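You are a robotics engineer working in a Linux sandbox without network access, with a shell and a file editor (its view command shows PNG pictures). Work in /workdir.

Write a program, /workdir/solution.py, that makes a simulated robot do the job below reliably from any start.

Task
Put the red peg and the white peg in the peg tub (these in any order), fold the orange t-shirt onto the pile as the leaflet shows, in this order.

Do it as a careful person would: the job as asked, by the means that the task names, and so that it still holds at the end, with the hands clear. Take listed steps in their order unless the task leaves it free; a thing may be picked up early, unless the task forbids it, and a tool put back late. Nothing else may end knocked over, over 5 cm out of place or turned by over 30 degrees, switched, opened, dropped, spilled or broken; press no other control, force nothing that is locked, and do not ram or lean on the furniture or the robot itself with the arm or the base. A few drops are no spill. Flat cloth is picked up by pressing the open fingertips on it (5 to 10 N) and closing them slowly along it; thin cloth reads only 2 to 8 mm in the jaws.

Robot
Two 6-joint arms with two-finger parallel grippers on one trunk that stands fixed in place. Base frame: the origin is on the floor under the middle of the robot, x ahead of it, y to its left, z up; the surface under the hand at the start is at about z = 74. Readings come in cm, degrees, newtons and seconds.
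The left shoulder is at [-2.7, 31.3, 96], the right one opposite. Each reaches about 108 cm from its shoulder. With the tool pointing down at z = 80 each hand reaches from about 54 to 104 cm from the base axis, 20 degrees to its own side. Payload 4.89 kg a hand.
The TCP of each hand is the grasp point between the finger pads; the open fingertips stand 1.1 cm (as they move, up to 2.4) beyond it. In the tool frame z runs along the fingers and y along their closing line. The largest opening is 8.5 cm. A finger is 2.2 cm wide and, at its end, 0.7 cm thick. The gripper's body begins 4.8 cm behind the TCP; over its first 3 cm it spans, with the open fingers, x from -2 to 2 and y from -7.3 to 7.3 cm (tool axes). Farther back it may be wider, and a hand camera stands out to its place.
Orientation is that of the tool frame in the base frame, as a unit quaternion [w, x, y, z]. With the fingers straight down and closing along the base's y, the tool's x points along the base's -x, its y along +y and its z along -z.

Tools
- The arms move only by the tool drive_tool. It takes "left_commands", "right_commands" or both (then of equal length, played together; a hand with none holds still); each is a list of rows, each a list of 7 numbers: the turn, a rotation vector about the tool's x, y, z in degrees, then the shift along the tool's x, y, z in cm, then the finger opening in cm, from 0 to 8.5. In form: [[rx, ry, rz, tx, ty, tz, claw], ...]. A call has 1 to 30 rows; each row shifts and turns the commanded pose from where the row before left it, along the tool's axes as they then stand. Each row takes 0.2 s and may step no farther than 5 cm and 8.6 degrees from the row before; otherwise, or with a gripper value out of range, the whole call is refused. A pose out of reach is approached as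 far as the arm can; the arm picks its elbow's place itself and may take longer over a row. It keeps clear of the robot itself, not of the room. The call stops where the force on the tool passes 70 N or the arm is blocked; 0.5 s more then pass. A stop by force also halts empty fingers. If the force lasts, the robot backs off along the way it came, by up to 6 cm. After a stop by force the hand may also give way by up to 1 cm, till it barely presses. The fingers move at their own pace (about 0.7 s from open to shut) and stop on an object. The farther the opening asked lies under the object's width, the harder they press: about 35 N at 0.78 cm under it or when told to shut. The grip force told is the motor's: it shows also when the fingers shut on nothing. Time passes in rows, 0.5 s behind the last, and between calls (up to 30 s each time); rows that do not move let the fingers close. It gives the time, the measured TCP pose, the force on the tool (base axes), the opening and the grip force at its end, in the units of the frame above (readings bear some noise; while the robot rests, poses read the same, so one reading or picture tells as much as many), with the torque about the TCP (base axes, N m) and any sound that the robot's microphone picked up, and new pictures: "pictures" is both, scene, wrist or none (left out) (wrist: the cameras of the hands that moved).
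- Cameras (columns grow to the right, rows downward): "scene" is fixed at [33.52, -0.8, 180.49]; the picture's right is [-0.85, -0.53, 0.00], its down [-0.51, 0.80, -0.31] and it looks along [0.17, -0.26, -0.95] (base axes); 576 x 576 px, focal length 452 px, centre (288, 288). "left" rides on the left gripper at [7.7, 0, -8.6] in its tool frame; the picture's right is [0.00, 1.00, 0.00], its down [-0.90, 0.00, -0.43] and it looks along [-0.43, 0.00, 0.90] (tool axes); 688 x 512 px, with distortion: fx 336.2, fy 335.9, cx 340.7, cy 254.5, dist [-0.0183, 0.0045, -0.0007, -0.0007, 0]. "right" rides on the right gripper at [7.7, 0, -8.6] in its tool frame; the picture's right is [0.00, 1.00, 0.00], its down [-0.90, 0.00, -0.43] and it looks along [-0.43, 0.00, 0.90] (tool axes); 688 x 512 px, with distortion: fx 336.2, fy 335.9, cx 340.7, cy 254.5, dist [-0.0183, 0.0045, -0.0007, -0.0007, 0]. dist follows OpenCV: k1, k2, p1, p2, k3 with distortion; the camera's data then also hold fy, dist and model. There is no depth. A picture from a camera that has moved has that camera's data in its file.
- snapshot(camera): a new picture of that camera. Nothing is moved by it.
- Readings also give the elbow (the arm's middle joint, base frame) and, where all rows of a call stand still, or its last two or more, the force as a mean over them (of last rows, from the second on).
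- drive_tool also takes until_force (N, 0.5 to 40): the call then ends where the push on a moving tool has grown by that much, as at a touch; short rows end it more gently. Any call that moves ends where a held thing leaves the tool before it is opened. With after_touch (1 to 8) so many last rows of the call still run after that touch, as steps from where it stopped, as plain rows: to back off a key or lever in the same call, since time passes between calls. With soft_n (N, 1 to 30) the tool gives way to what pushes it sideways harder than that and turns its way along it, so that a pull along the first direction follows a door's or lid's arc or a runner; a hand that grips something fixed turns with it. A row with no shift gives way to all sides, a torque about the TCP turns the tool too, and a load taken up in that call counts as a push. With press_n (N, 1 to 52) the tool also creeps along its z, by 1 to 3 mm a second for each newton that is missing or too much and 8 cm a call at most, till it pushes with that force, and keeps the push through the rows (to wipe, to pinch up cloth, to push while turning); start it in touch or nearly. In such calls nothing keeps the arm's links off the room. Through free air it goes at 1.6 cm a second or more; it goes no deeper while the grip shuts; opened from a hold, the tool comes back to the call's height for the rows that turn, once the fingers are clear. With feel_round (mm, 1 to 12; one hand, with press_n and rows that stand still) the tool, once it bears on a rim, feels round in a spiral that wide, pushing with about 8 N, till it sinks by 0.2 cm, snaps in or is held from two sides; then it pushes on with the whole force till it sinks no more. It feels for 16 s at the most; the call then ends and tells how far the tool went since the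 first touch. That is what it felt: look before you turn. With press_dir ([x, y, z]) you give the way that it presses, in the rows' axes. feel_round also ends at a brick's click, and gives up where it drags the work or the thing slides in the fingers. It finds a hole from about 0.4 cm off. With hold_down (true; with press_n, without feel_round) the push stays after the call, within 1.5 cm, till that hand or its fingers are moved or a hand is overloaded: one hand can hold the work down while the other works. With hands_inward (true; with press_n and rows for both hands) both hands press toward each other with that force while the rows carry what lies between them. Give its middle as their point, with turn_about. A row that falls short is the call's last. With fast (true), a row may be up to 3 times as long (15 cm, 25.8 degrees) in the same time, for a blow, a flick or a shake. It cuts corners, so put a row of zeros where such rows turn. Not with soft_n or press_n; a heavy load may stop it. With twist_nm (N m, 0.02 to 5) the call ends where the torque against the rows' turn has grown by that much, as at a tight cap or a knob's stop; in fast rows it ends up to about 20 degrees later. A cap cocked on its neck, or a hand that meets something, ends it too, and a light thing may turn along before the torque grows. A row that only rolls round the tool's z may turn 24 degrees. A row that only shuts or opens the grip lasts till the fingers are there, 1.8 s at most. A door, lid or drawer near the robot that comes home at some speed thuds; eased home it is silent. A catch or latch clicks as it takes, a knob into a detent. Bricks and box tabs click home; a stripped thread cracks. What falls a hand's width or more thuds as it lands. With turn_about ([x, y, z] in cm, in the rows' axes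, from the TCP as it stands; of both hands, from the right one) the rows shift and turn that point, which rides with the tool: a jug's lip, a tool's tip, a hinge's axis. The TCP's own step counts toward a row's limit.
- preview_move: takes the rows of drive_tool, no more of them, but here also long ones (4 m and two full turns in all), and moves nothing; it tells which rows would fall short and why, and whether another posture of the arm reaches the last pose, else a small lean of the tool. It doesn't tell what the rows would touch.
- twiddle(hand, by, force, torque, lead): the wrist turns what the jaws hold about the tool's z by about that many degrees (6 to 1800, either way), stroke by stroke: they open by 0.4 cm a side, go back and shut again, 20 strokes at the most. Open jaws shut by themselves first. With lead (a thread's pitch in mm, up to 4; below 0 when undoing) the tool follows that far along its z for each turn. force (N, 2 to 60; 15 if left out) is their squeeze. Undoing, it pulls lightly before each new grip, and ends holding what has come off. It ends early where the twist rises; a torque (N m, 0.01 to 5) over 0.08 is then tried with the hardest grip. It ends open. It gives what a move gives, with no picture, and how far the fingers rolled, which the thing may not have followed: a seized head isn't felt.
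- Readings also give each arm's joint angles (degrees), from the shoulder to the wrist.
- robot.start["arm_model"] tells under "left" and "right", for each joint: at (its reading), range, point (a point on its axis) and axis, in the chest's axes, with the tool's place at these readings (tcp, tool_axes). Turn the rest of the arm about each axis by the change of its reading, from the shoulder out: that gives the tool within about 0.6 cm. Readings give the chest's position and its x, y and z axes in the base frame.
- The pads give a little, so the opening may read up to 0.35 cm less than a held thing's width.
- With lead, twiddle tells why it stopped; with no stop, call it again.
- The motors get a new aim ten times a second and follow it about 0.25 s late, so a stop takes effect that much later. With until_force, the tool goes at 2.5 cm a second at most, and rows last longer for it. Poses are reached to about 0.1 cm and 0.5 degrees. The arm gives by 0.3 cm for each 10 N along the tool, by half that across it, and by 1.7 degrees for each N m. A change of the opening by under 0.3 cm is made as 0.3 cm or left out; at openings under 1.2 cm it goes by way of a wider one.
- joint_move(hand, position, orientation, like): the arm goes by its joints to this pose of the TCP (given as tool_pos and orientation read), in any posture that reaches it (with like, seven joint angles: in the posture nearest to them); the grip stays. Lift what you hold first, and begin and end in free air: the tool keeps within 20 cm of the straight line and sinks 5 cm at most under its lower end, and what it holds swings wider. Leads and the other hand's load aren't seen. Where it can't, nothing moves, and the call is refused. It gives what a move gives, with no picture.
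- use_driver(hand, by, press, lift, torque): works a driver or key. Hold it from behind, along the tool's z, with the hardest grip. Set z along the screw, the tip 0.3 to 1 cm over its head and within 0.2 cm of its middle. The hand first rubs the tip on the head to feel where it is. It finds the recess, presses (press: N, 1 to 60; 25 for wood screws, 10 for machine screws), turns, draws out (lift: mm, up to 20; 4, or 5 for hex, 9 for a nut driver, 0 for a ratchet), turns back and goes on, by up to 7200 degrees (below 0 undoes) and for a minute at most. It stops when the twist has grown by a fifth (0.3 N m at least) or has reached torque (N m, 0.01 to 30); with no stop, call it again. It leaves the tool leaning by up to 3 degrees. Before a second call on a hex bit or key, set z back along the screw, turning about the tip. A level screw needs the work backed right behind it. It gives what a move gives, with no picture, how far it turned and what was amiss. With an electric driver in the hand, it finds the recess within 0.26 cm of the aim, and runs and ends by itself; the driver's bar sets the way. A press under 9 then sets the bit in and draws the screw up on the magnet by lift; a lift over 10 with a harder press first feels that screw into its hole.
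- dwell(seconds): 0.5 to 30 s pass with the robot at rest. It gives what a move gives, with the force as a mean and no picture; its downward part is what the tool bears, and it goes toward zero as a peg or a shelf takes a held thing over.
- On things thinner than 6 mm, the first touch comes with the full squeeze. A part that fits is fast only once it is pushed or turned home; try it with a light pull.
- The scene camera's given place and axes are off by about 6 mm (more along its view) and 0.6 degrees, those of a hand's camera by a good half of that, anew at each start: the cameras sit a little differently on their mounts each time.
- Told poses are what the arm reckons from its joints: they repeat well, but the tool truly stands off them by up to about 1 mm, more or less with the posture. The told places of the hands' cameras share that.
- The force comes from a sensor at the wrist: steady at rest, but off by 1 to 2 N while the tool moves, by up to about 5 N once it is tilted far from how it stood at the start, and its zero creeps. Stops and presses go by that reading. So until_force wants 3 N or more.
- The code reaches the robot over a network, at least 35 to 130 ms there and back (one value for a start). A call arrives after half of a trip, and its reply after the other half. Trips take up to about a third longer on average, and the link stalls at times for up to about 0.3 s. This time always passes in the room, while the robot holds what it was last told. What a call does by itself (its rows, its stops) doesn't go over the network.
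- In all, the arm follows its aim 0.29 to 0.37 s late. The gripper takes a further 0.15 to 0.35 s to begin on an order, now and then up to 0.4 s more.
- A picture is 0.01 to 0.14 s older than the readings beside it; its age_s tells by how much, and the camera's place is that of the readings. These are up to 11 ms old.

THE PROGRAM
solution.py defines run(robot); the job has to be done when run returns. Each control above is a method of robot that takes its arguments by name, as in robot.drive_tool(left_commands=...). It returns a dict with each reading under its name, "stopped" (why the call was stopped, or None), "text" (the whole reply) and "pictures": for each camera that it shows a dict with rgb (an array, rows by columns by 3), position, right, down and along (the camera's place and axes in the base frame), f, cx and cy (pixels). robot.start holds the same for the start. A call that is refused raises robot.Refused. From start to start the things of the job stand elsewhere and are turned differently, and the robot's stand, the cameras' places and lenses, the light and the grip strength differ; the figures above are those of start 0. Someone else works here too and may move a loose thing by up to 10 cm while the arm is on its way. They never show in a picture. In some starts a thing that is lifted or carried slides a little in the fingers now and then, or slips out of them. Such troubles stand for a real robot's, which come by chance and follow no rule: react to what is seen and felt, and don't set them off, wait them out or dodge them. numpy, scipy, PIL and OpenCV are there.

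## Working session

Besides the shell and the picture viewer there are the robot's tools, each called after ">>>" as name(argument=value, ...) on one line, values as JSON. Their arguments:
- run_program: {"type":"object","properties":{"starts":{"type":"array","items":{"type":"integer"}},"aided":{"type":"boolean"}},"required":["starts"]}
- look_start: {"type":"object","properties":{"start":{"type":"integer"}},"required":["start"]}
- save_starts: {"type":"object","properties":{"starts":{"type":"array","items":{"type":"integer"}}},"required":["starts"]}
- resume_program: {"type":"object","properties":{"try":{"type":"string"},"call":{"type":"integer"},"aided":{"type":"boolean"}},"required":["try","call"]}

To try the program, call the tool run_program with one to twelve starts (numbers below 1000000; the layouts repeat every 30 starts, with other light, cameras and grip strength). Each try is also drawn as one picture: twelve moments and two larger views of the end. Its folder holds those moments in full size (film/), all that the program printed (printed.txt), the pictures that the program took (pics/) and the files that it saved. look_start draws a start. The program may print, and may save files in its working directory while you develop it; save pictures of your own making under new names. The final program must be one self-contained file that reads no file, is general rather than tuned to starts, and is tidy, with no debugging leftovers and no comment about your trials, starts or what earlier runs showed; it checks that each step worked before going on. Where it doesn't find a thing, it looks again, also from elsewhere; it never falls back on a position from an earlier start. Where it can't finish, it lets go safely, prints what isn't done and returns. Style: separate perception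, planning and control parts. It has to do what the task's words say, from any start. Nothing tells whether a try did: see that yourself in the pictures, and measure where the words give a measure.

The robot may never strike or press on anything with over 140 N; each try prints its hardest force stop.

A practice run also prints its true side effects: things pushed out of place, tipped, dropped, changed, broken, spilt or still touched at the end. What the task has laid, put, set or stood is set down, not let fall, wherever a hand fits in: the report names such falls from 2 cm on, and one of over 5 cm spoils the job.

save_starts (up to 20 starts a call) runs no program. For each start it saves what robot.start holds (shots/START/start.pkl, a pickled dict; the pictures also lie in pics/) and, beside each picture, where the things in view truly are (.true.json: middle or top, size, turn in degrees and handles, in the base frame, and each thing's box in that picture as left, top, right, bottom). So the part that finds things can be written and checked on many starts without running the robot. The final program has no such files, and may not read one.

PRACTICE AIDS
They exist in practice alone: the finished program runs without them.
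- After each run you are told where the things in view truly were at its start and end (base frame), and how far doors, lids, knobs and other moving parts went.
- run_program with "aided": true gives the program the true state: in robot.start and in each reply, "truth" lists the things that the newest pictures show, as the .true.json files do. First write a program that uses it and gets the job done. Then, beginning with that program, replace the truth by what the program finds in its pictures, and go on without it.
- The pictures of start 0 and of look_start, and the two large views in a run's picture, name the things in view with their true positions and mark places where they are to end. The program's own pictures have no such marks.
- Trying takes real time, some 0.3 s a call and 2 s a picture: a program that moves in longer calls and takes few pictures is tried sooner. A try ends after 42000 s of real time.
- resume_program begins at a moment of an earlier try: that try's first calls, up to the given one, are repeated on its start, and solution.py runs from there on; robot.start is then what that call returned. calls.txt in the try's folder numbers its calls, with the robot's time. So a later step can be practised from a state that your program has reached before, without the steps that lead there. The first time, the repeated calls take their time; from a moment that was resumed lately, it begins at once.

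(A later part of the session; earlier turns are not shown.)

```bash
cd /workdir; for s in 270 271 272 273 274 275 276 277 278 279 280 281; do echo "=== $s"; grep -E "^(MEAS|   plan s[2-6]|LEFT|AIM|STRIP|Not done|NECK|[a-z].*: |PACKET|MISFIT)" runs/017_start$s/log.txt | cut -c1-230; done
```

```text
=== 270
   plan s2 2.5 cost 6.5 pen 0 {'l': [10.8, 42.1, 176.3], 'r': [9.1, 15.3, 176.3]} to [24.6, 29.7, 0.0] 1.2s
   plan s2 2.5 cost 3.6 pen 0 {'l': [36.3, 53.5, 90.7], 'r': [6.5, 44.7, 90.7]} to [25.3, 29.6, 0.7] 0.6s
NECK [3.8, 29.3] 0.5 turn -0.2
   plan s3 2.5 cost 4.0 pen 0 {'r': [36.7, 10.4, 270.5], 'l': [6.2, 14.5, 270.5]} to [25.3, 29.5, 0.5] 2.3s
MEAS s3 [3.1, 28.2] 1.9 len 43.2 
NECK [3.1, 28.2] 1.5 turn -0.5
   plan s3 2.5 cost 3.6 pen 0 {'l': [35.6, 53.1, 91.5], 'r': [5.9, 43.5, 91.5]} to [24.7, 28.8, 1.5] 0.7s
STRIP 16.9
STRIP nan
MEAS s3 [2.4, 28.3] 2.5 len 43.6 
MEAS s4 [2.4, 29.4] 1.3 len 43.6 
   plan s4 2.5 cost 10.5 pen 0.0 {'l': [3.4, 36.1, 181.3], 'r': [3.8, 22.5, 181.3]} to [15.4, 29.7, 1.3] 1.5s
AIM [27.2, 29.9] 1.3 shift [1.6, 0.2]
MEAS s4 [4.8, 30.1] -0.2 len 23.8 
MEAS s5 up False floor 0.0 at [16.7, 30.1] -0.3 off goal [1.3, 0.4] -1.6 len 23.8 tips [[23.7, 6.2], [23.7, -6.0]] 
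   plan s5 2.5 NONE 67.4s
   plan s5 2.5 cost 23.5 pen 0 {'l': [38.5, 32.5, -74.5], 'r': [26.8, 29.2, -74.5]} to [14.5, -8.4, 5.0] 1.5s
   plan s5 2.5 cost 28.0 pen 0 {'l': [26.2, 36.3, -0.3], 'r': [26.2, 24.1, -0.3]} to [30.0, 40.0, -74.5] 4.6s
   plan s5 2.5 cost 31.6 pen 0 {'l': [21.5, 47.5, 105.5], 'r': [33.2, 50.8, 105.5]} to [14.5, -8.4, 5.0] 2.4s
   plan s5 2.5 cost 11.9 pen 0 {'l': [26.2, 36.3, -0.3], 'r': [26.2, 24.1, -0.3]} to [30.0, 40.0, 105.5] 2.7s
   plan s5 2.5 cost 18.5 pen 0 {'l': [26.4, 50.8, 75.5], 'r': [38.2, 47.7, 75.5]} to [14.5, -8.4, 5.0] 1.3s
   plan s5 2.5 cost 28.9 pen 0 {'l': [26.2, 36.3, -0.3], 'r': [26.2, 24.1, -0.3]} to [30.0, 40.0, 75.5] 4.6s
   plan s5 2.5 cost 33.3 pen 0 {'l': [33.6, 29.2, -104.5], 'r': [21.8, 32.3, -104.5]} to [14.5, -8.4, 5.0] 2.5s
   plan s5 2.5 cost 11.8 pen 0 {'l': [26.2, 36.3, -0.3], 'r': [26.2, 24.1, -0.3]} to [30.0, 40.0, -104.5] 3.1s
   plan s5 2.5 cost 21.7 pen 0 {'l': [23.7, 49.5, 90.5], 'r': [35.9, 49.6, 90.5]} to [14.5, -8.4, 5.0] 1.5s
   plan s5 2.5 cost 16.4 pen 0 {'l': [26.2, 36.3, -0.3], 'r': [26.2, 24.1, -0.3]} to [30.0, 40.0, 90.5] 3.0s
   plan s5 2.5 cost 16.4 pen 0 {'l': [26.2, 36.3, -0.3], 'r': [26.2, 24.1, -0.3]} to [30.0, 40.0, 90.5] 2.8s
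MEAS s5 up True floor 0.0 at [31.0, 40.3] 100.7 off goal [0.3, -1.1] 10.2 len 23.4 tips [[23.3, 6.1], [22.5, -6.1]] 
   plan s5 2.5 cost 25.7 pen 0 {'l': [23.4, 48.0, 100.7], 'r': [35.5, 49.8, 100.7]} to [14.5, -8.4, 5.0] 1.9s
   plan s5 2.5 cost 25.7 pen 0 {'l': [23.4, 48.0, 100.7], 'r': [35.5, 49.8, 100.7]} to [14.5, -8.4, 5.0] 2.0s
MEAS s5 up True floor 4.2 at [15.0, -5.4] 56.6 off goal [0.7, 3.0] 51.6 len 28.1 tips [[27.1, 6.2], [24.2, -6.0]] misfit 6.4 ['its size is not that of the pile', 'its edges are off those of the pile', 'it is not square'] 
   plan s6 2.5 cost 36.2 pen 0 {'l': [14.6, 5.3, 56.6], 'r': [24.3, -2.1, 56.6]} to [14.5, -8.4, 5.0] 3.0s
   plan s6 2.5 cost 36.2 pen 0 {'l': [14.6, 5.3, 56.6], 'r': [24.3, -2.1, 56.6]} to [14.5, -8.4, 5.0] 2.8s
squaring the shirt: the fingers did not get the cloth
Not done: fold the shirt onto the pile (the shirt has come unfolded).
=== 271
=== 272
   plan s2 2.5 cost 193.4 pen 5 {'l': [8.9, 34.8, 180.2], 'r': [9.0, 8.1, 180.2]} to [22.2, 24.4, 0.0] 3.3s
   plan s2 2.5 NONE 1.7s
NECK [1.7, 24.9] -1.0 turn 0.0
   plan s3 2.5 cost 39.0 pen 12 {'r': [29.3, 4.8, 269.0], 'l': [4.3, 9.5, 269.0]} to [22.8, 10.1, -1.0] 5.9s
MEAS s3 [1.0, 9.3] 3.6 len 43.0 
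NECK [1.0, 9.3] 3.2 turn -0.4
   plan s3 2.5 cost 104.5 pen 84 {'l': [25.9, 30.5, 93.2]} to [22.5, 10.5, 3.2] 2.9s
STRIP 17.9
MEAS s3 [1.2, 9.6] 0.9 len 42.2 
   plan s3 2.5 cost 1.9 pen 0 {'l': [6.1, 24.3, 90.9]} to [22.3, 10.0, 0.9] 0.3s
STRIP nan
MEAS s3 [0.4, 9.1] 2.0 len 43.3 
MEAS s4 [0.3, 10.3] 5.1 len 43.4 
   plan s4 2.5 cost 8.6 pen 0.0 {'l': [0.6, 16.3, 185.1], 'r': [1.6, 3.4, 185.1]} to [6.4, 10.9, 5.1] 1.3s
AIM [18.1, 11.9] 5.1 shift [1.4, -1.4]
MEAS s4 [-2.0, 8.1] 7.2 len 21.9 
MEAS s5 up False floor 0.0 at [8.7, 9.5] 6.8 off goal [2.2, -1.6] 1.6 len 22.1 tips [[22.2, 5.8], [22.0, -6.4]] 
   plan s5 2.5 cost 104.3 pen 30 {'l': [16.5, 16.2, 6.8], 'r': [17.8, 4.1, 6.8]} to [14.8, -10.9, 5.3] 22.3s
   plan s5 2.5 cost 159.5 pen 0 {'l': [19.9, 21.9, 149.5], 'r': [13.6, 11.4, 149.5]} to [14.8, -10.9, 5.3] 13.0s
   plan s5 2.5 NONE 7.6s
   plan s5 2.5 cost 212.7 pen 30 {'l': [26.6, 20.6, 134.5], 'r': [17.8, 12.2, 134.5]} to [14.8, -10.9, 5.3] 8.2s
   plan s5 2.5 NONE 3.1s
   plan s5 2.5 NONE 5.1s
   plan s5 2.5 cost 46.9 pen 0 {'l': [19.9, 21.9, 149.5], 'r': [13.6, 11.4, 149.5]} to [14.8, -10.9, 5.3] 2.5s
   plan s5 2.5 NONE 10.2s
   plan s5 2.5 NONE 10.9s
   plan s5 2.5 cost 119.9 pen 30 {'l': [26.6, 20.6, 134.5], 'r': [17.8, 12.2, 134.5]} to [14.8, -10.9, 5.3] 6.1s
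   plan s5 2.5 NONE 2.3s
   plan s5 2.5 NONE 5.0s
   plan s5 2.5 cost 104.3 pen 30 {'l': [16.5, 16.2, 6.8], 'r': [17.8, 4.1, 6.8]} to [14.8, -10.9, 5.3] 23.3s
MEAS s5 up True floor 4.2 at [15.5, -10.5] 4.8 off goal [0.8, 0.3] -0.6 len 20.5 tips [[19.6, 6.2], [20.3, -6.0]] misfit 1.8 [] 
=== 273
   plan s2 2.5 cost 113.8 pen 5 {'l': [11.2, 39.1, 181.0], 'r': [11.6, 12.9, 181.0]} to [22.2, 26.6, 0.0] 3.5s
   plan s2 2.5 NONE 2.2s
NECK [1.2, 26.7] 0.4 turn -0.0
   plan s3 2.5 cost 11.8 pen 0 {'r': [33.0, 5.2, 270.4], 'l': [4.2, 11.6, 270.4]} to [23.2, 13.0, 0.4] 3.7s
MEAS s3 [0.6, 12.1] 1.4 len 43.1 
NECK [0.6, 12.1] 1.1 turn -0.3
   plan s3 2.5 cost 92.8 pen 72 {'l': [29.9, 34.8, 91.1]} to [22.2, 12.5, 1.1] 6.1s
STRIP 17.0
MEAS s3 [1.0, 12.5] 1.7 len 43.0 
MEAS s4 [1.0, 13.1] 2.6 len 42.8 
   plan s4 2.5 cost 6.6 pen 0.0 {'l': [1.8, 19.4, 182.6], 'r': [1.9, 6.4, 182.6]} to [6.2, 13.3, 2.6] 1.3s
AIM [17.8, 13.8] 2.6 shift [0.5, -0.6]
MEAS s4 [-1.9, 12.2] 2.9 len 21.1 
MEAS s5 up False floor 0.0 at [8.6, 12.8] 3.0 off goal [2.4, -0.6] 0.4 len 21.2 tips [[22.5, 5.6], [22.4, -6.6]] 
   plan s5 2.5 cost 63.0 pen 0 {'l': [16.5, 18.8, 3.0], 'r': [17.1, 6.6, 3.0]} to [14.3, -11.3, 7.6] 21.6s
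   plan s5 2.5 NONE 8.8s
   plan s5 2.5 cost 106.0 pen 30 {'l': [17.6, 26.1, 150.0], 'r': [11.5, 15.6, 150.0]} to [14.3, -11.3, 7.6] 19.3s
   plan s5 2.5 cost 169.2 pen 30 {'l': [21.3, 28.9, 120.0], 'r': [10.7, 22.9, 120.0]} to [14.3, -11.3, 7.6] 11.5s
   plan s5 2.5 cost 139.1 pen 0 {'l': [20.4, 28.9, 135.0], 'r': [11.7, 20.3, 135.0]} to [14.3, -11.3, 7.6] 14.7s
   plan s5 2.5 cost 107.1 pen 0 {'l': [19.6, 11.1, -45.0], 'r': [28.3, 19.7, -45.0]} to [14.3, -11.3, 7.6] 11.6s
   plan s5 2.5 cost 63.0 pen 0 {'l': [16.5, 18.8, 3.0], 'r': [17.1, 6.6, 3.0]} to [14.3, -11.3, 7.6] 28.5s
MEAS s5 up True floor 4.2 at [15.0, -10.2] 8.3 off goal [0.8, 1.0] 0.7 len 22.0 tips [[21.7, 6.2], [21.9, -6.0]] misfit 1.4 [] 
=== 274
   plan s2 2.5 cost 0.3 pen 0 {'l': [10.9, 37.0, 177.1], 'r': [9.6, 11.4, 177.1]} to [24.6, 24.9, 0.0] 1.2s
   plan s2 2.5 cost 3.6 pen 0 {'l': [35.7, 43.1, 89.5], 'r': [6.5, 39.5, 89.5]} to [25.1, 24.9, -0.5] 0.8s
NECK [4.2, 25.1] -0.6 turn -0.1
   plan s3 2.5 cost 3.5 pen 0 {'l': [34.3, 5.7, 269.4], 'r': [6.2, 10.9, 269.4]} to [25.1, 24.9, -0.6] 0.6s
MEAS s3 [3.4, 23.7] 3.2 len 42.7 
NECK [3.4, 23.7] 1.9 turn -1.3
   plan s3 2.5 cost 3.4 pen 0 {'l': [35.3, 43.3, 91.9], 'r': [5.9, 38.7, 91.9]} to [24.8, 24.4, 1.9] 0.8s
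STRIP 16.9
STRIP nan
MEAS s3 [2.8, 23.9] 2.0 len 43.2 
MEAS s4 [2.8, 24.6] 0.0 len 43.0 
   plan s4 2.5 cost 5.2 pen 0.0 {'l': [3.7, 31.2, 180.0], 'r': [3.9, 17.8, 180.0]} to [15.2, 24.6, 0.0] 0.8s
AIM [26.9, 24.6] 0.0 shift [2.6, 0.0]
MEAS s4 [5.2, 24.2] -0.7 len 23.3 
MEAS s5 up False floor 0.0 at [16.9, 24.0] -1.1 off goal [1.7, -0.6] -1.1 len 23.5 tips [[23.3, 6.3], [23.3, -5.9]] 
   plan s5 2.5 cost 61.9 pen 0 {'l': [26.2, 30.1, -1.1], 'r': [26.0, 17.9, -1.1]} to [15.7, -10.2, 4.1] 63.4s
   plan s5 2.5 cost 12.5 pen 0 {'l': [22.3, 32.6, 75.0], 'r': [34.1, 29.4, 75.0]} to [15.7, -10.2, 4.1] 3.3s
   plan s5 2.5 cost 27.3 pen 0 {'l': [26.2, 30.1, -1.1], 'r': [26.0, 17.9, -1.1]} to [26.0, 22.0, 75.0] 6.1s
   plan s5 2.5 cost 21.9 pen 0 {'l': [29.7, 11.4, -105.0], 'r': [17.9, 14.6, -105.0]} to [15.7, -10.2, 4.1] 2.6s
   plan s5 2.5 cost 11.8 pen 0 {'l': [26.2, 30.1, -1.1], 'r': [26.0, 17.9, -1.1]} to [26.0, 22.0, -105.0] 3.7s
   plan s5 2.5 cost 11.8 pen 0 {'l': [26.2, 30.1, -1.1], 'r': [26.0, 17.9, -1.1]} to [26.0, 22.0, -105.0] 3.8s
turning the shirt over: the fingers got more than the shirt
MEAS s5 up False floor 0.0 at [18.0, 23.9] -1.2 off goal [2.8, -0.7] -1.2 len 22.6 tips [[22.1, 6.5], [22.5, -5.7]] 
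   plan s5 2.5 cost 61.3 pen 0 {'l': [26.7, 30.2, -1.2], 'r': [26.6, 18.0, -1.2]} to [15.7, -10.2, 4.1] 49.1s
   plan s5 2.5 cost 21.7 pen 0 {'l': [17.6, 28.6, 105.0], 'r': [29.3, 31.9, 105.0]} to [15.7, -10.2, 4.1] 2.9s
   plan s5 2.5 cost 11.8 pen 0 {'l': [26.7, 30.2, -1.2], 'r': [26.6, 18.0, -1.2]} to [26.0, 22.0, 105.0] 3.6s
   plan s5 2.5 cost 11.8 pen 0 {'l': [26.7, 30.2, -1.2], 'r': [26.6, 18.0, -1.2]} to [26.0, 22.0, 105.0] 3.5s
MEAS s5 up True floor 0.0 at [25.7, 21.7] 104.7 off goal [-0.2, 0.4] -0.3 len 21.5 tips [[21.3, 5.8], [21.3, -6.4]] 
   plan s5 2.5 cost 21.0 pen 0 {'l': [18.0, 28.3, 104.7], 'r': [29.8, 31.4, 104.7]} to [15.7, -10.2, 4.1] 3.1s
   plan s5 2.5 cost 21.0 pen 0 {'l': [18.0, 28.3, 104.7], 'r': [29.8, 31.4, 104.7]} to [15.7, -10.2, 4.1] 3.0s
MEAS s5 up True floor 4.2 at [16.0, -10.9] 4.8 off goal [0.2, -0.8] 0.7 len 22.1 tips [[21.5, 5.8], [21.9, -6.4]] misfit 1.0 [] 
=== 275
   plan s2 2.5 cost 15.9 pen 0 {'l': [11.2, 38.6, 175.3], 'r': [9.1, 12.1, 175.3]} to [24.6, 25.8, 0.0] 1.9s
   plan s2 2.5 cost 4.3 pen 0 {'l': [33.7, 47.0, 90.3], 'r': [6.7, 41.2, 90.3]} to [25.3, 26.4, 0.3] 0.7s
NECK [3.8, 26.3] 0.1 turn -0.2
   plan s3 2.5 cost 8.0 pen 0 {'l': [35.4, 6.8, 270.1], 'r': [6.0, 11.4, 270.1]} to [25.3, 26.4, 0.1] 0.6s
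MEAS s3 [2.7, 24.8] 3.8 len 44.2 
NECK [2.7, 24.8] 2.7 turn -1.0
   plan s3 2.5 cost 4.0 pen 0 {'l': [33.2, 47.0, 92.7], 'r': [6.2, 40.2, 92.7]} to [24.8, 25.8, 2.7] 0.8s
STRIP 20.5
STRIP nan
MEAS s3 [1.6, 23.1] 6.1 len 44.3 
MEAS s4 [1.6, 23.6] 5.2 len 44.2 
   plan s4 2.5 cost 4.5 pen 0.0 {'l': [1.7, 30.6, 185.2], 'r': [3.3, 16.1, 185.2]} to [12.2, 24.5, 5.2] 1.1s
AIM [24.1, 25.6] 5.2 shift [1.6, 0.9]
MEAS s4 [0.9, 24.0] 5.7 len 24.5 
MEAS s5 up False floor 0.0 at [13.1, 25.1] 4.9 off goal [1.0, 0.5] -0.2 len 24.7 tips [[24.5, 6.3], [24.6, -5.9]] 
   plan s5 2.5 cost 65.2 pen 0 {'l': [22.5, 32.3, 4.9], 'r': [23.5, 20.1, 4.9]} to [15.3, -10.5, 5.1] 35.8s
   plan s5 2.5 cost 21.6 pen 0 {'l': [7.6, 25.8, 90.5], 'r': [19.8, 26.0, 90.5]} to [15.3, -10.5, 5.1] 1.9s
   plan s5 2.5 cost 24.6 pen 0 {'l': [22.5, 32.3, 4.9], 'r': [23.5, 20.1, 4.9]} to [14.0, 16.0, 90.5] 2.3s
   plan s5 2.5 cost 19.4 pen 0 {'l': [20.4, 12.2, -89.5], 'r': [8.2, 12.0, -89.5]} to [15.3, -10.5, 5.1] 1.2s
   plan s5 2.5 cost 21.7 pen 0 {'l': [22.5, 32.3, 4.9], 'r': [23.5, 20.1, 4.9]} to [14.0, 22.0, -89.5] 1.2s
   plan s5 2.5 cost 31.8 pen 0 {'l': [12.4, 29.1, 75.5], 'r': [24.2, 26.1, 75.5]} to [15.3, -10.5, 5.1] 2.9s
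   plan s5 2.5 cost 28.1 pen 0 {'l': [22.5, 32.3, 4.9], 'r': [23.5, 20.1, 4.9]} to [16.0, 18.0, 75.5] 1.9s
   plan s5 2.5 cost 18.2 pen 0 {'l': [24.7, 14.2, -74.5], 'r': [13.0, 10.9, -74.5]} to [15.3, -10.5, 5.1] 1.4s
   plan s5 2.5 cost 36.6 pen 0 {'l': [22.5, 32.3, 4.9], 'r': [23.5, 20.1, 4.9]} to [16.0, 22.0, -74.5] 3.2s
   plan s5 2.5 cost 42.3 pen 0 {'l': [9.3, 25.8, 105.5], 'r': [21.0, 29.1, 105.5]} to [15.3, -10.5, 5.1] 5.8s
   plan s5 2.5 cost 21.7 pen 0 {'l': [22.5, 32.3, 4.9], 'r': [23.5, 20.1, 4.9]} to [14.0, 22.0, -89.5] 1.3s
Not done: fold the shirt onto the pile (the shirt has come unfolded).
=== 276
   plan s2 2.5 cost 0.7 pen 0 {'l': [11.1, 37.5, 178.3], 'r': [10.3, 9.4, 178.3]} to [24.6, 24.3, 0.0] 1.1s
   plan s2 2.5 cost 3.5 pen 0 {'l': [34.8, 46.3, 88.8], 'r': [6.2, 39.7, 88.8]} to [25.0, 24.1, -1.2] 0.8s
NECK [2.9, 24.6] -1.1 turn 0.1
   plan s3 2.5 cost 3.7 pen 0 {'l': [35.2, 4.5, 268.9], 'r': [6.2, 9.1, 268.9]} to [25.0, 24.2, -1.1] 0.6s
MEAS s3 [2.8, 23.7] 0.0 len 44.0 
NECK [2.8, 23.7] -0.2 turn -0.2
   plan s3 2.5 cost 3.5 pen 0 {'l': [34.4, 46.2, 89.8], 'r': [5.8, 39.0, 89.8]} to [24.8, 23.6, -0.2] 0.8s
STRIP 20.2
STRIP nan
MEAS s3 [1.7, 23.9] -1.2 len 44.5 
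MEAS s4 [1.8, 24.2] -0.1 len 44.6 
   plan s4 2.5 cost 5.2 pen 0.0 {'l': [2.9, 31.4, 179.9], 'r': [3.1, 16.4, 179.9]} to [15.6, 24.2, -0.1] 0.9s
AIM [27.7, 24.2] -0.1 shift [2.4, 0.2]
MEAS s4 [5.6, 24.3] -0.2 len 23.8 
MEAS s5 up False floor 0.0 at [17.4, 24.2] -0.6 off goal [1.8, 0.0] -0.5 len 24.0 tips [[23.8, 6.3], [23.5, -5.9]] 
   plan s5 2.5 cost 64.3 pen 0 {'l': [26.9, 30.5, -0.6], 'r': [26.6, 18.3, -0.6]} to [15.4, -10.2, 1.3] 63.4s
   plan s5 2.5 cost 14.2 pen 0 {'l': [26.3, 32.8, 75.0], 'r': [38.1, 29.5, 75.0]} to [15.4, -10.2, 1.3] 3.0s
   plan s5 2.5 cost 28.1 pen 0 {'l': [26.9, 30.5, -0.6], 'r': [26.6, 18.3, -0.6]} to [30.0, 22.0, 75.0] 5.9s
   plan s5 2.5 cost 22.1 pen 0 {'l': [21.4, 29.5, 105.0], 'r': [33.3, 32.5, 105.0]} to [15.4, -10.2, 1.3] 2.7s
   plan s5 2.5 cost 11.7 pen 0 {'l': [26.9, 30.5, -0.6], 'r': [26.6, 18.3, -0.6]} to [30.0, 22.0, 105.0] 3.6s
   plan s5 2.5 cost 11.7 pen 0 {'l': [26.9, 30.5, -0.6], 'r': [26.6, 18.3, -0.6]} to [30.0, 22.0, 105.0] 3.4s
MEAS s5 up True floor 0.0 at [30.2, 21.0] 106.0 off goal [-1.0, 0.1] 1.0 len 22.3 tips [[21.0, 5.8], [22.1, -6.4]] 
   plan s5 2.5 cost 21.2 pen 0 {'l': [22.5, 26.7, 106.0], 'r': [34.1, 30.6, 106.0]} to [15.4, -10.2, 1.3] 2.9s
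   plan s5 2.5 cost 21.2 pen 0 {'l': [22.5, 26.7, 106.0], 'r': [34.1, 30.6, 106.0]} to [15.4, -10.2, 1.3] 2.8s
MEAS s5 up True floor 4.2 at [14.4, -10.8] 2.5 off goal [-0.9, -0.5] 1.2 len 21.7 tips [[21.5, 6.1], [21.5, -6.1]] misfit 1.5 [] 
=== 277
   plan s2 2.5 cost 77.3 pen 5 {'l': [10.9, 36.3, 179.4], 'r': [10.6, 10.5, 179.4]} to [22.4, 25.0, 0.0] 4.1s
   plan s2 2.5 NONE 1.9s
NECK [2.4, 25.6] 0.9 turn -0.2
   plan s3 2.5 cost 5.9 pen 0 {'r': [35.0, 7.2, 270.9], 'l': [4.8, 10.6, 270.9]} to [24.0, 11.4, 0.9] 3.0s
MEAS s3 [1.8, 10.2] -1.2 len 43.3 
NECK [1.8, 10.2] -0.2 turn 1.0
   plan s3 2.5 cost 61.9 pen 36 {'r': [24.1, 24.8, 89.8], 'l': [5.1, 25.6, 89.8]} to [23.4, 10.1, -0.2] 8.0s
STRIP 16.4
STRIP 15.5
MEAS s3 [1.4, 11.2] -1.3 len 43.2 
   plan s3 2.5 cost 7.6 pen 0 {'l': [29.6, 24.3, 88.7]} to [23.1, 10.7, -1.3] 0.4s
STRIP nan
MEAS s3 [1.4, 11.4] -4.5 len 43.1 
MEAS s4 [1.5, 12.0] -1.3 len 42.7 
   plan s4 2.5 cost 6.4 pen 0.0 {'l': [3.0, 18.2, 178.7], 'r': [1.8, 6.0, 178.7]} to [6.6, 11.8, -1.3] 1.3s
AIM [18.2, 11.6] -1.3 shift [1.5, -0.3]
MEAS s4 [-2.2, 12.2] -2.4 len 21.5 
MEAS s5 up False floor 0.0 at [8.5, 11.8] -3.7 off goal [2.0, 0.0] -2.4 len 21.6 tips [[21.6, 5.6], [22.2, -6.6]] 
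   plan s5 2.5 cost 46.4 pen 0 {'l': [16.7, 16.9, -3.7], 'r': [16.2, 4.7, -3.7]} to [14.1, -9.4, 0.9] 12.3s
   plan s5 2.5 cost 93.3 pen 30 {'l': [14.1, 11.2, 150.0], 'r': [20.0, 21.9, 150.0]} to [14.1, -9.4, 0.9] 27.3s
   plan s5 2.5 cost 56.6 pen 0 {'l': [28.0, 4.1, -30.0], 'r': [33.9, 14.8, -30.0]} to [14.1, -9.4, 0.9] 5.6s
   plan s5 2.5 cost 123.2 pen 0 {'l': [21.5, 28.6, 120.0], 'r': [11.1, 22.3, 120.0]} to [14.1, -9.4, 0.9] 16.8s
   plan s5 2.5 cost 100.1 pen 30 {'l': [18.3, 13.8, 135.0], 'r': [26.7, 22.6, 135.0]} to [14.1, -9.4, 0.9] 15.6s
   plan s5 2.5 cost 66.2 pen 0 {'l': [19.3, 11.4, -45.0], 'r': [27.7, 20.2, -45.0]} to [14.1, -9.4, 0.9] 8.7s
   plan s5 2.5 cost 46.4 pen 0 {'l': [16.7, 16.9, -3.7], 'r': [16.2, 4.7, -3.7]} to [14.1, -9.4, 0.9] 13.2s
MEAS s5 up True floor 4.2 at [13.5, -8.9] 3.5 off goal [-0.6, 0.5] 2.6 len 21.5 tips [[21.4, 6.2], [20.9, -6.0]] misfit 1.4 [] 
=== 278
   plan s2 2.5 cost 11.5 pen 0 {'l': [13.6, 37.0, 174.7], 'r': [11.2, 11.0, 174.7]} to [24.6, 24.9, 0.0] 1.4s
   plan s2 2.5 cost 4.1 pen 0 {'l': [35.3, 46.9, 89.4], 'r': [6.8, 40.3, 89.4]} to [25.4, 24.9, -0.6] 0.8s
NECK [4.4, 25.1] -0.4 turn 0.2
   plan s3 2.5 cost 4.0 pen 0 {'l': [35.4, 4.3, 269.6], 'r': [7.8, 10.1, 269.6]} to [25.4, 24.9, -0.4] 0.8s
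MEAS s3 [3.4, 24.1] 0.0 len 42.4 
NECK [3.4, 24.1] 0.1 turn 0.1
   plan s3 2.5 cost 3.6 pen 0 {'l': [34.6, 46.7, 90.1], 'r': [5.8, 39.1, 90.1]} to [24.6, 24.2, 0.1] 0.9s
STRIP 17.4
STRIP 15.3
MEAS s3 [3.0, 24.3] -1.5 len 42.9 
MEAS s4 [3.0, 24.8] -2.9 len 42.8 
   plan s4 2.5 cost 5.3 pen 0.0 {'l': [3.9, 31.2, 177.1], 'r': [4.9, 17.5, 177.1]} to [14.4, 24.2, -2.9] 1.1s
AIM [26.0, 23.6] -2.9 shift [-0.1, -0.3]
MEAS s4 [4.7, 23.7] -1.2 len 22.5 
MEAS s5 up False floor 0.0 at [16.0, 23.5] -0.2 off goal [1.6, -0.6] 2.7 len 22.4 tips [[21.9, 6.6], [21.5, -5.6]] 
   plan s5 2.5 cost 56.0 pen 0 {'l': [24.2, 30.0, -0.2], 'r': [24.0, 17.8, -0.2]} to [15.9, -10.1, 4.3] 36.5s
   plan s5 2.5 cost 14.4 pen 0 {'l': [7.4, 24.2, 90.0], 'r': [19.6, 24.1, 90.0]} to [15.9, -10.1, 4.3] 2.5s
   plan s5 2.5 cost 22.5 pen 0 {'l': [24.2, 30.0, -0.2], 'r': [24.0, 17.8, -0.2]} to [14.0, 16.0, 90.0] 2.5s
   plan s5 2.5 cost 20.6 pen 0 {'l': [7.5, 22.3, 105.0], 'r': [19.4, 25.2, 105.0]} to [15.9, -10.1, 4.3] 2.7s
   plan s5 2.5 cost 12.0 pen 0 {'l': [24.2, 30.0, -0.2], 'r': [24.0, 17.8, -0.2]} to [16.0, 16.0, 105.0] 1.2s
   plan s5 2.5 cost 12.0 pen 0 {'l': [24.2, 30.0, -0.2], 'r': [24.0, 17.8, -0.2]} to [16.0, 16.0, 105.0] 1.2s
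MEAS s5 up True floor 0.0 at [16.6, 14.9] 103.2 off goal [-1.2, -0.3] -1.8 len 19.8 tips [[19.6, 5.7], [19.4, -6.5]] 
   plan s5 2.5 cost 19.6 pen 0 {'l': [9.4, 20.8, 103.2], 'r': [21.3, 23.4, 103.2]} to [15.9, -10.1, 4.3] 3.0s
   plan s5 2.5 cost 19.6 pen 0 {'l': [9.4, 20.8, 103.2], 'r': [21.3, 23.4, 103.2]} to [15.9, -10.1, 4.3] 3.0s
MEAS s5 up True floor 4.2 at [16.4, -8.9] -0.7 off goal [0.6, 1.2] -5.0 len 20.3 tips [[19.6, 5.7], [20.0, -6.5]] misfit 1.7 [] 
=== 279
   plan s2 2.5 cost 81.6 pen 5 {'l': [8.8, 40.2, 168.1], 'r': [3.1, 13.2, 168.1]} to [22.8, 23.6, 0.0] 4.0s
   plan s2 2.5 NONE 2.3s
NECK [2.2, 23.9] -0.1 turn -0.1
   plan s3 2.5 cost 8.9 pen 0 {'r': [34.7, 2.2, 269.9], 'l': [5.2, 8.8, 269.9]} to [23.9, 9.7, -0.1] 4.5s
MEAS s3 [0.9, 9.7] 0.7 len 43.7 
NECK [0.9, 9.7] 0.6 turn -0.2
   plan s3 2.5 cost 75.8 pen 60 {'l': [33.6, 33.9, 90.6]} to [22.7, 9.9, 0.6] 5.7s
STRIP 18.6
MEAS s3 [1.6, 10.5] -0.4 len 43.4 
   plan s3 2.5 cost 1.9 pen 0 {'l': [7.8, 24.1, 89.6]} to [23.3, 10.3, -0.4] 0.3s
STRIP nan
MEAS s3 [1.3, 10.5] -0.6 len 43.7 
MEAS s4 [1.3, 10.7] -0.3 len 43.6 
   plan s4 2.5 cost 6.3 pen 0.0 {'l': [3.0, 17.5, 179.7], 'r': [2.1, 4.1, 179.7]} to [9.3, 10.7, -0.3] 1.2s
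AIM [21.2, 10.6] -0.3 shift [1.3, -0.3]
MEAS s4 [-0.3, 10.4] -0.7 len 22.6 
MEAS s5 up False floor 0.0 at [10.9, 10.3] -0.3 off goal [1.6, -0.4] 0.0 len 22.8 tips [[22.2, 6.0], [21.9, -6.2]] 
   plan s5 2.5 cost 46.9 pen 0 {'l': [19.8, 16.3, -0.3], 'r': [19.6, 4.1, -0.3]} to [15.0, -10.8, 0.4] 10.4s
   plan s5 2.5 cost 101.5 pen 30 {'l': [21.7, 21.6, 150.5], 'r': [15.5, 11.0, 150.5]} to [15.0, -10.8, 0.4] 24.2s
   plan s5 2.5 cost 105.2 pen 0 {'l': [26.3, 6.4, -29.5], 'r': [32.5, 17.0, -29.5]} to [15.0, -10.8, 0.4] 10.1s
   plan s5 2.5 cost 130.9 pen 0 {'l': [28.3, 20.3, 135.5], 'r': [19.6, 11.8, 135.5]} to [15.0, -10.8, 0.4] 14.4s
   plan s5 2.5 cost 146.6 pen 30 {'l': [21.0, 28.4, 120.5], 'r': [10.4, 22.4, 120.5]} to [15.0, -10.8, 0.4] 11.9s
   plan s5 2.5 cost 53.2 pen 0 {'l': [28.4, 20.2, -44.5], 'r': [19.7, 11.7, -44.5]} to [15.0, -10.8, 0.4] 4.3s
   plan s5 2.5 cost 46.9 pen 0 {'l': [19.8, 16.3, -0.3], 'r': [19.6, 4.1, -0.3]} to [15.0, -10.8, 0.4] 10.4s
MEAS s5 up True floor 4.2 at [14.6, -10.3] -0.8 off goal [-0.4, 0.4] -1.2 len 20.9 tips [[19.9, 6.3], [20.8, -5.9]] misfit 1.4 [] 
=== 280
   plan s2 2.5 cost 39.8 pen 0 {'l': [12.8, 37.7, 178.6], 'r': [12.2, 12.4, 178.6]} to [24.6, 25.9, 0.0] 3.3s
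   plan s2 2.5 cost 12.8 pen 0 {'l': [33.4, 44.7, 92.4], 'r': [5.7, 40.1, 92.4]} to [25.1, 25.9, 2.4] 0.8s
NECK [4.1, 25.0] 1.5 turn -1.0
   plan s3 2.5 cost 19.4 pen 0 {'l': [36.1, 6.9, 271.5], 'r': [6.9, 9.9, 271.5]} to [25.2, 25.6, 1.5] 1.8s
MEAS s3 [3.1, 23.7] 4.3 len 42.6 
NECK [3.1, 23.7] 3.3 turn -0.9
   plan s3 2.5 cost 10.5 pen 0 {'l': [32.9, 44.6, 93.3], 'r': [5.0, 38.8, 93.3]} to [24.4, 25.0, 3.3] 0.8s
STRIP 19.3
STRIP 16.7
MEAS s3 [2.3, 23.1] 3.1 len 43.8 
MEAS s4 [2.3, 22.9] 4.9 len 43.7 
   plan s4 2.5 cost 6.4 pen 0.0 {'l': [3.1, 30.1, 184.9], 'r': [4.0, 15.8, 184.9]} to [6.4, 23.3, 4.9] 1.0s
AIM [18.2, 24.3] 4.9 shift [1.0, 0.2]
MEAS s4 [-0.6, 25.4] -3.3 len 22.8 
MEAS s5 up False floor 0.0 at [10.8, 24.7] -3.4 off goal [4.5, 1.1] -8.3 len 22.9 tips [[21.9, 6.0], [21.2, -6.2]] 
   plan s5 2.5 cost 73.3 pen 0 {'l': [19.8, 30.2, -3.4], 'r': [18.7, 18.1, -3.4]} to [13.0, -8.9, 3.2] 22.8s
   plan s5 2.5 cost 62.7 pen 0 {'l': [8.0, 24.3, 89.5], 'r': [20.2, 23.9, 89.5]} to [13.0, -8.9, 3.2] 11.6s
   plan s5 2.5 cost 33.2 pen 0 {'l': [19.8, 30.2, -3.4], 'r': [18.7, 18.1, -3.4]} to [14.0, 16.0, 89.5] 1.8s
   plan s5 2.5 cost 29.1 pen 0 {'l': [20.0, 11.7, -90.5], 'r': [7.8, 12.1, -90.5]} to [13.0, -8.9, 3.2] 2.1s
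   plan s5 2.5 cost 33.4 pen 0 {'l': [19.8, 30.2, -3.4], 'r': [18.7, 18.1, -3.4]} to [14.0, 20.0, -90.5] 1.3s
   plan s5 2.5 cost 104.7 pen 30 {'l': [8.1, 24.5, 104.5], 'r': [20.0, 27.2, 104.5]} to [13.0, -8.9, 3.2] 19.3s
   plan s5 2.5 cost 93.3 pen 30 {'l': [12.4, 27.6, 74.5], 'r': [24.1, 24.0, 74.5]} to [13.0, -8.9, 3.2] 17.0s
   plan s5 2.5 cost 26.9 pen 0 {'l': [23.9, 15.5, -75.5], 'r': [12.0, 12.8, -75.5]} to [13.0, -8.9, 3.2] 1.5s
   plan s5 2.5 cost 63.1 pen 0 {'l': [19.8, 30.2, -3.4], 'r': [18.7, 18.1, -3.4]} to [16.0, 22.0, -75.5] 8.0s
   plan s5 2.5 cost 27.8 pen 0 {'l': [20.2, 23.9, 89.5], 'r': [8.0, 24.3, 89.5]} to [13.0, -8.9, 3.2] 1.6s
   plan s5 2.5 cost 30.8 pen 0 {'l': [19.8, 30.2, -3.4], 'r': [18.7, 18.1, -3.4]} to [14.0, 16.0, 89.5] 1.7s
   plan s5 2.5 cost 25.3 pen 0 {'l': [7.8, 12.1, -90.5], 'r': [20.0, 11.7, -90.5]} to [13.0, -8.9, 3.2] 2.8s
   plan s5 2.5 cost 28.5 pen 0 {'l': [19.8, 30.2, -3.4], 'r': [18.7, 18.1, -3.4]} to [14.0, 20.0, -90.5] 1.3s
   plan s5 2.5 cost 23.0 pen 0 {'l': [20.0, 27.2, 104.5], 'r': [8.1, 24.5, 104.5]} to [13.0, -8.9, 3.2] 2.1s
   plan s5 2.5 cost 56.5 pen 0 {'l': [19.8, 30.2, -3.4], 'r': [18.7, 18.1, -3.4]} to [16.0, 18.0, 104.5] 6.1s
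   plan s5 2.5 cost 41.2 pen 0 {'l': [24.1, 24.0, 74.5], 'r': [12.4, 27.6, 74.5]} to [13.0, -8.9, 3.2] 2.9s
   plan s5 2.5 cost 55.8 pen 0 {'l': [12.0, 12.8, -75.5], 'r': [23.9, 15.5, -75.5]} to [13.0, -8.9, 3.2] 7.5s
   plan s5 2.5 cost 33.4 pen 0 {'l': [19.8, 30.2, -3.4], 'r': [18.7, 18.1, -3.4]} to [14.0, 20.0, -90.5] 1.6s
MEAS s5 up True floor 0.0 at [14.1, 19.3] -85.8 off goal [0.7, 0.1] 4.7 len 20.6 tips [[19.2, 6.1], [20.4, -6.1]] 
   plan s5 2.5 cost 22.5 pen 0 {'l': [20.6, 13.1, -85.8], 'r': [8.5, 11.6, -85.8]} to [13.0, -8.9, 3.2] 1.3s
   plan s5 2.5 cost 22.5 pen 0 {'l': [20.6, 13.1, -85.8], 'r': [8.5, 11.6, -85.8]} to [13.0, -8.9, 3.2] 1.2s
MEAS s5 up True floor 4.2 at [13.6, -8.9] 4.3 off goal [0.6, -0.1] 1.2 len 19.9 tips [[19.2, 6.4], [19.8, -5.8]] misfit 1.6 [] 
=== 281
   plan s2 2.5 cost 83.7 pen 5 {'l': [12.1, 35.7, 175.5], 'r': [10.1, 9.8, 175.5]} to [22.7, 23.1, 0.0] 3.9s
   plan s2 2.5 NONE 2.1s
NECK [1.9, 23.5] 1.2 turn -0.8
   plan s3 2.5 cost 7.1 pen 0 {'r': [31.6, 5.3, 271.2], 'l': [6.0, 9.9, 271.2]} to [23.4, 9.7, 1.2] 3.5s
MEAS s3 [1.9, 9.0] 3.3 len 42.2 
NECK [1.9, 9.0] 1.8 turn -1.5
   plan s3 2.5 cost 72.4 pen 60 {'l': [32.8, 31.7, 91.8]} to [23.0, 9.6, 1.8] 6.2s
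STRIP 17.3
MEAS s3 [2.3, 8.7] 2.5 len 41.9 
   plan s3 2.5 cost 1.9 pen 0 {'l': [6.6, 23.2, 92.5]} to [23.2, 9.7, 2.5] 0.3s
STRIP 13.8
MEAS s3 [1.4, 8.5] 2.9 len 42.6 
MEAS s4 [1.4, 10.5] 1.5 len 42.7 
   plan s4 2.5 cost 8.4 pen 0.0 {'l': [2.0, 16.6, 181.5], 'r': [2.8, 5.4, 181.5]} to [8.4, 10.7, 1.5] 2.1s
AIM [20.0, 11.0] 1.5 shift [1.0, 0.3]
MEAS s4 [-1.2, 11.4] -0.1 len 22.8 
MEAS s5 up False floor 0.0 at [10.2, 11.4] 0.3 off goal [1.8, 0.6] -1.2 len 22.9 tips [[22.0, 5.7], [21.7, -6.5]] 
   plan s5 2.5 cost 47.7 pen 0 {'l': [18.9, 17.1, 0.3], 'r': [18.8, 4.9, 0.3]} to [14.8, -11.6, 2.9] 10.3s
   plan s5 2.5 cost 102.7 pen 0 {'l': [20.0, 19.7, 150.5], 'r': [13.8, 9.2, 150.5]} to [14.8, -11.6, 2.9] 25.1s
   plan s5 2.5 cost 118.4 pen 0 {'l': [26.6, 20.4, 135.5], 'r': [18.0, 11.8, 135.5]} to [14.8, -11.6, 2.9] 18.2s
   plan s5 2.5 cost 77.3 pen 30 {'l': [30.2, 16.8, -29.5], 'r': [24.0, 6.3, -29.5]} to [14.8, -11.6, 2.9] 11.9s
   plan s5 2.5 cost 138.6 pen 30 {'l': [21.4, 26.4, 120.5], 'r': [10.8, 20.4, 120.5]} to [14.8, -11.6, 2.9] 13.5s
   plan s5 2.5 cost 54.4 pen 0 {'l': [28.0, 18.2, -44.5], 'r': [19.4, 9.6, -44.5]} to [14.8, -11.6, 2.9] 5.5s
   plan s5 2.5 cost 47.7 pen 0 {'l': [18.9, 17.1, 0.3], 'r': [18.8, 4.9, 0.3]} to [14.8, -11.6, 2.9] 10.2s
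MEAS s5 up True floor 4.2 at [14.4, -12.8] 7.2 off goal [-0.4, -1.2] 4.3 len 21.6 tips [[21.0, 6.6], [21.4, -5.6]] misfit 1.8 [] 
```

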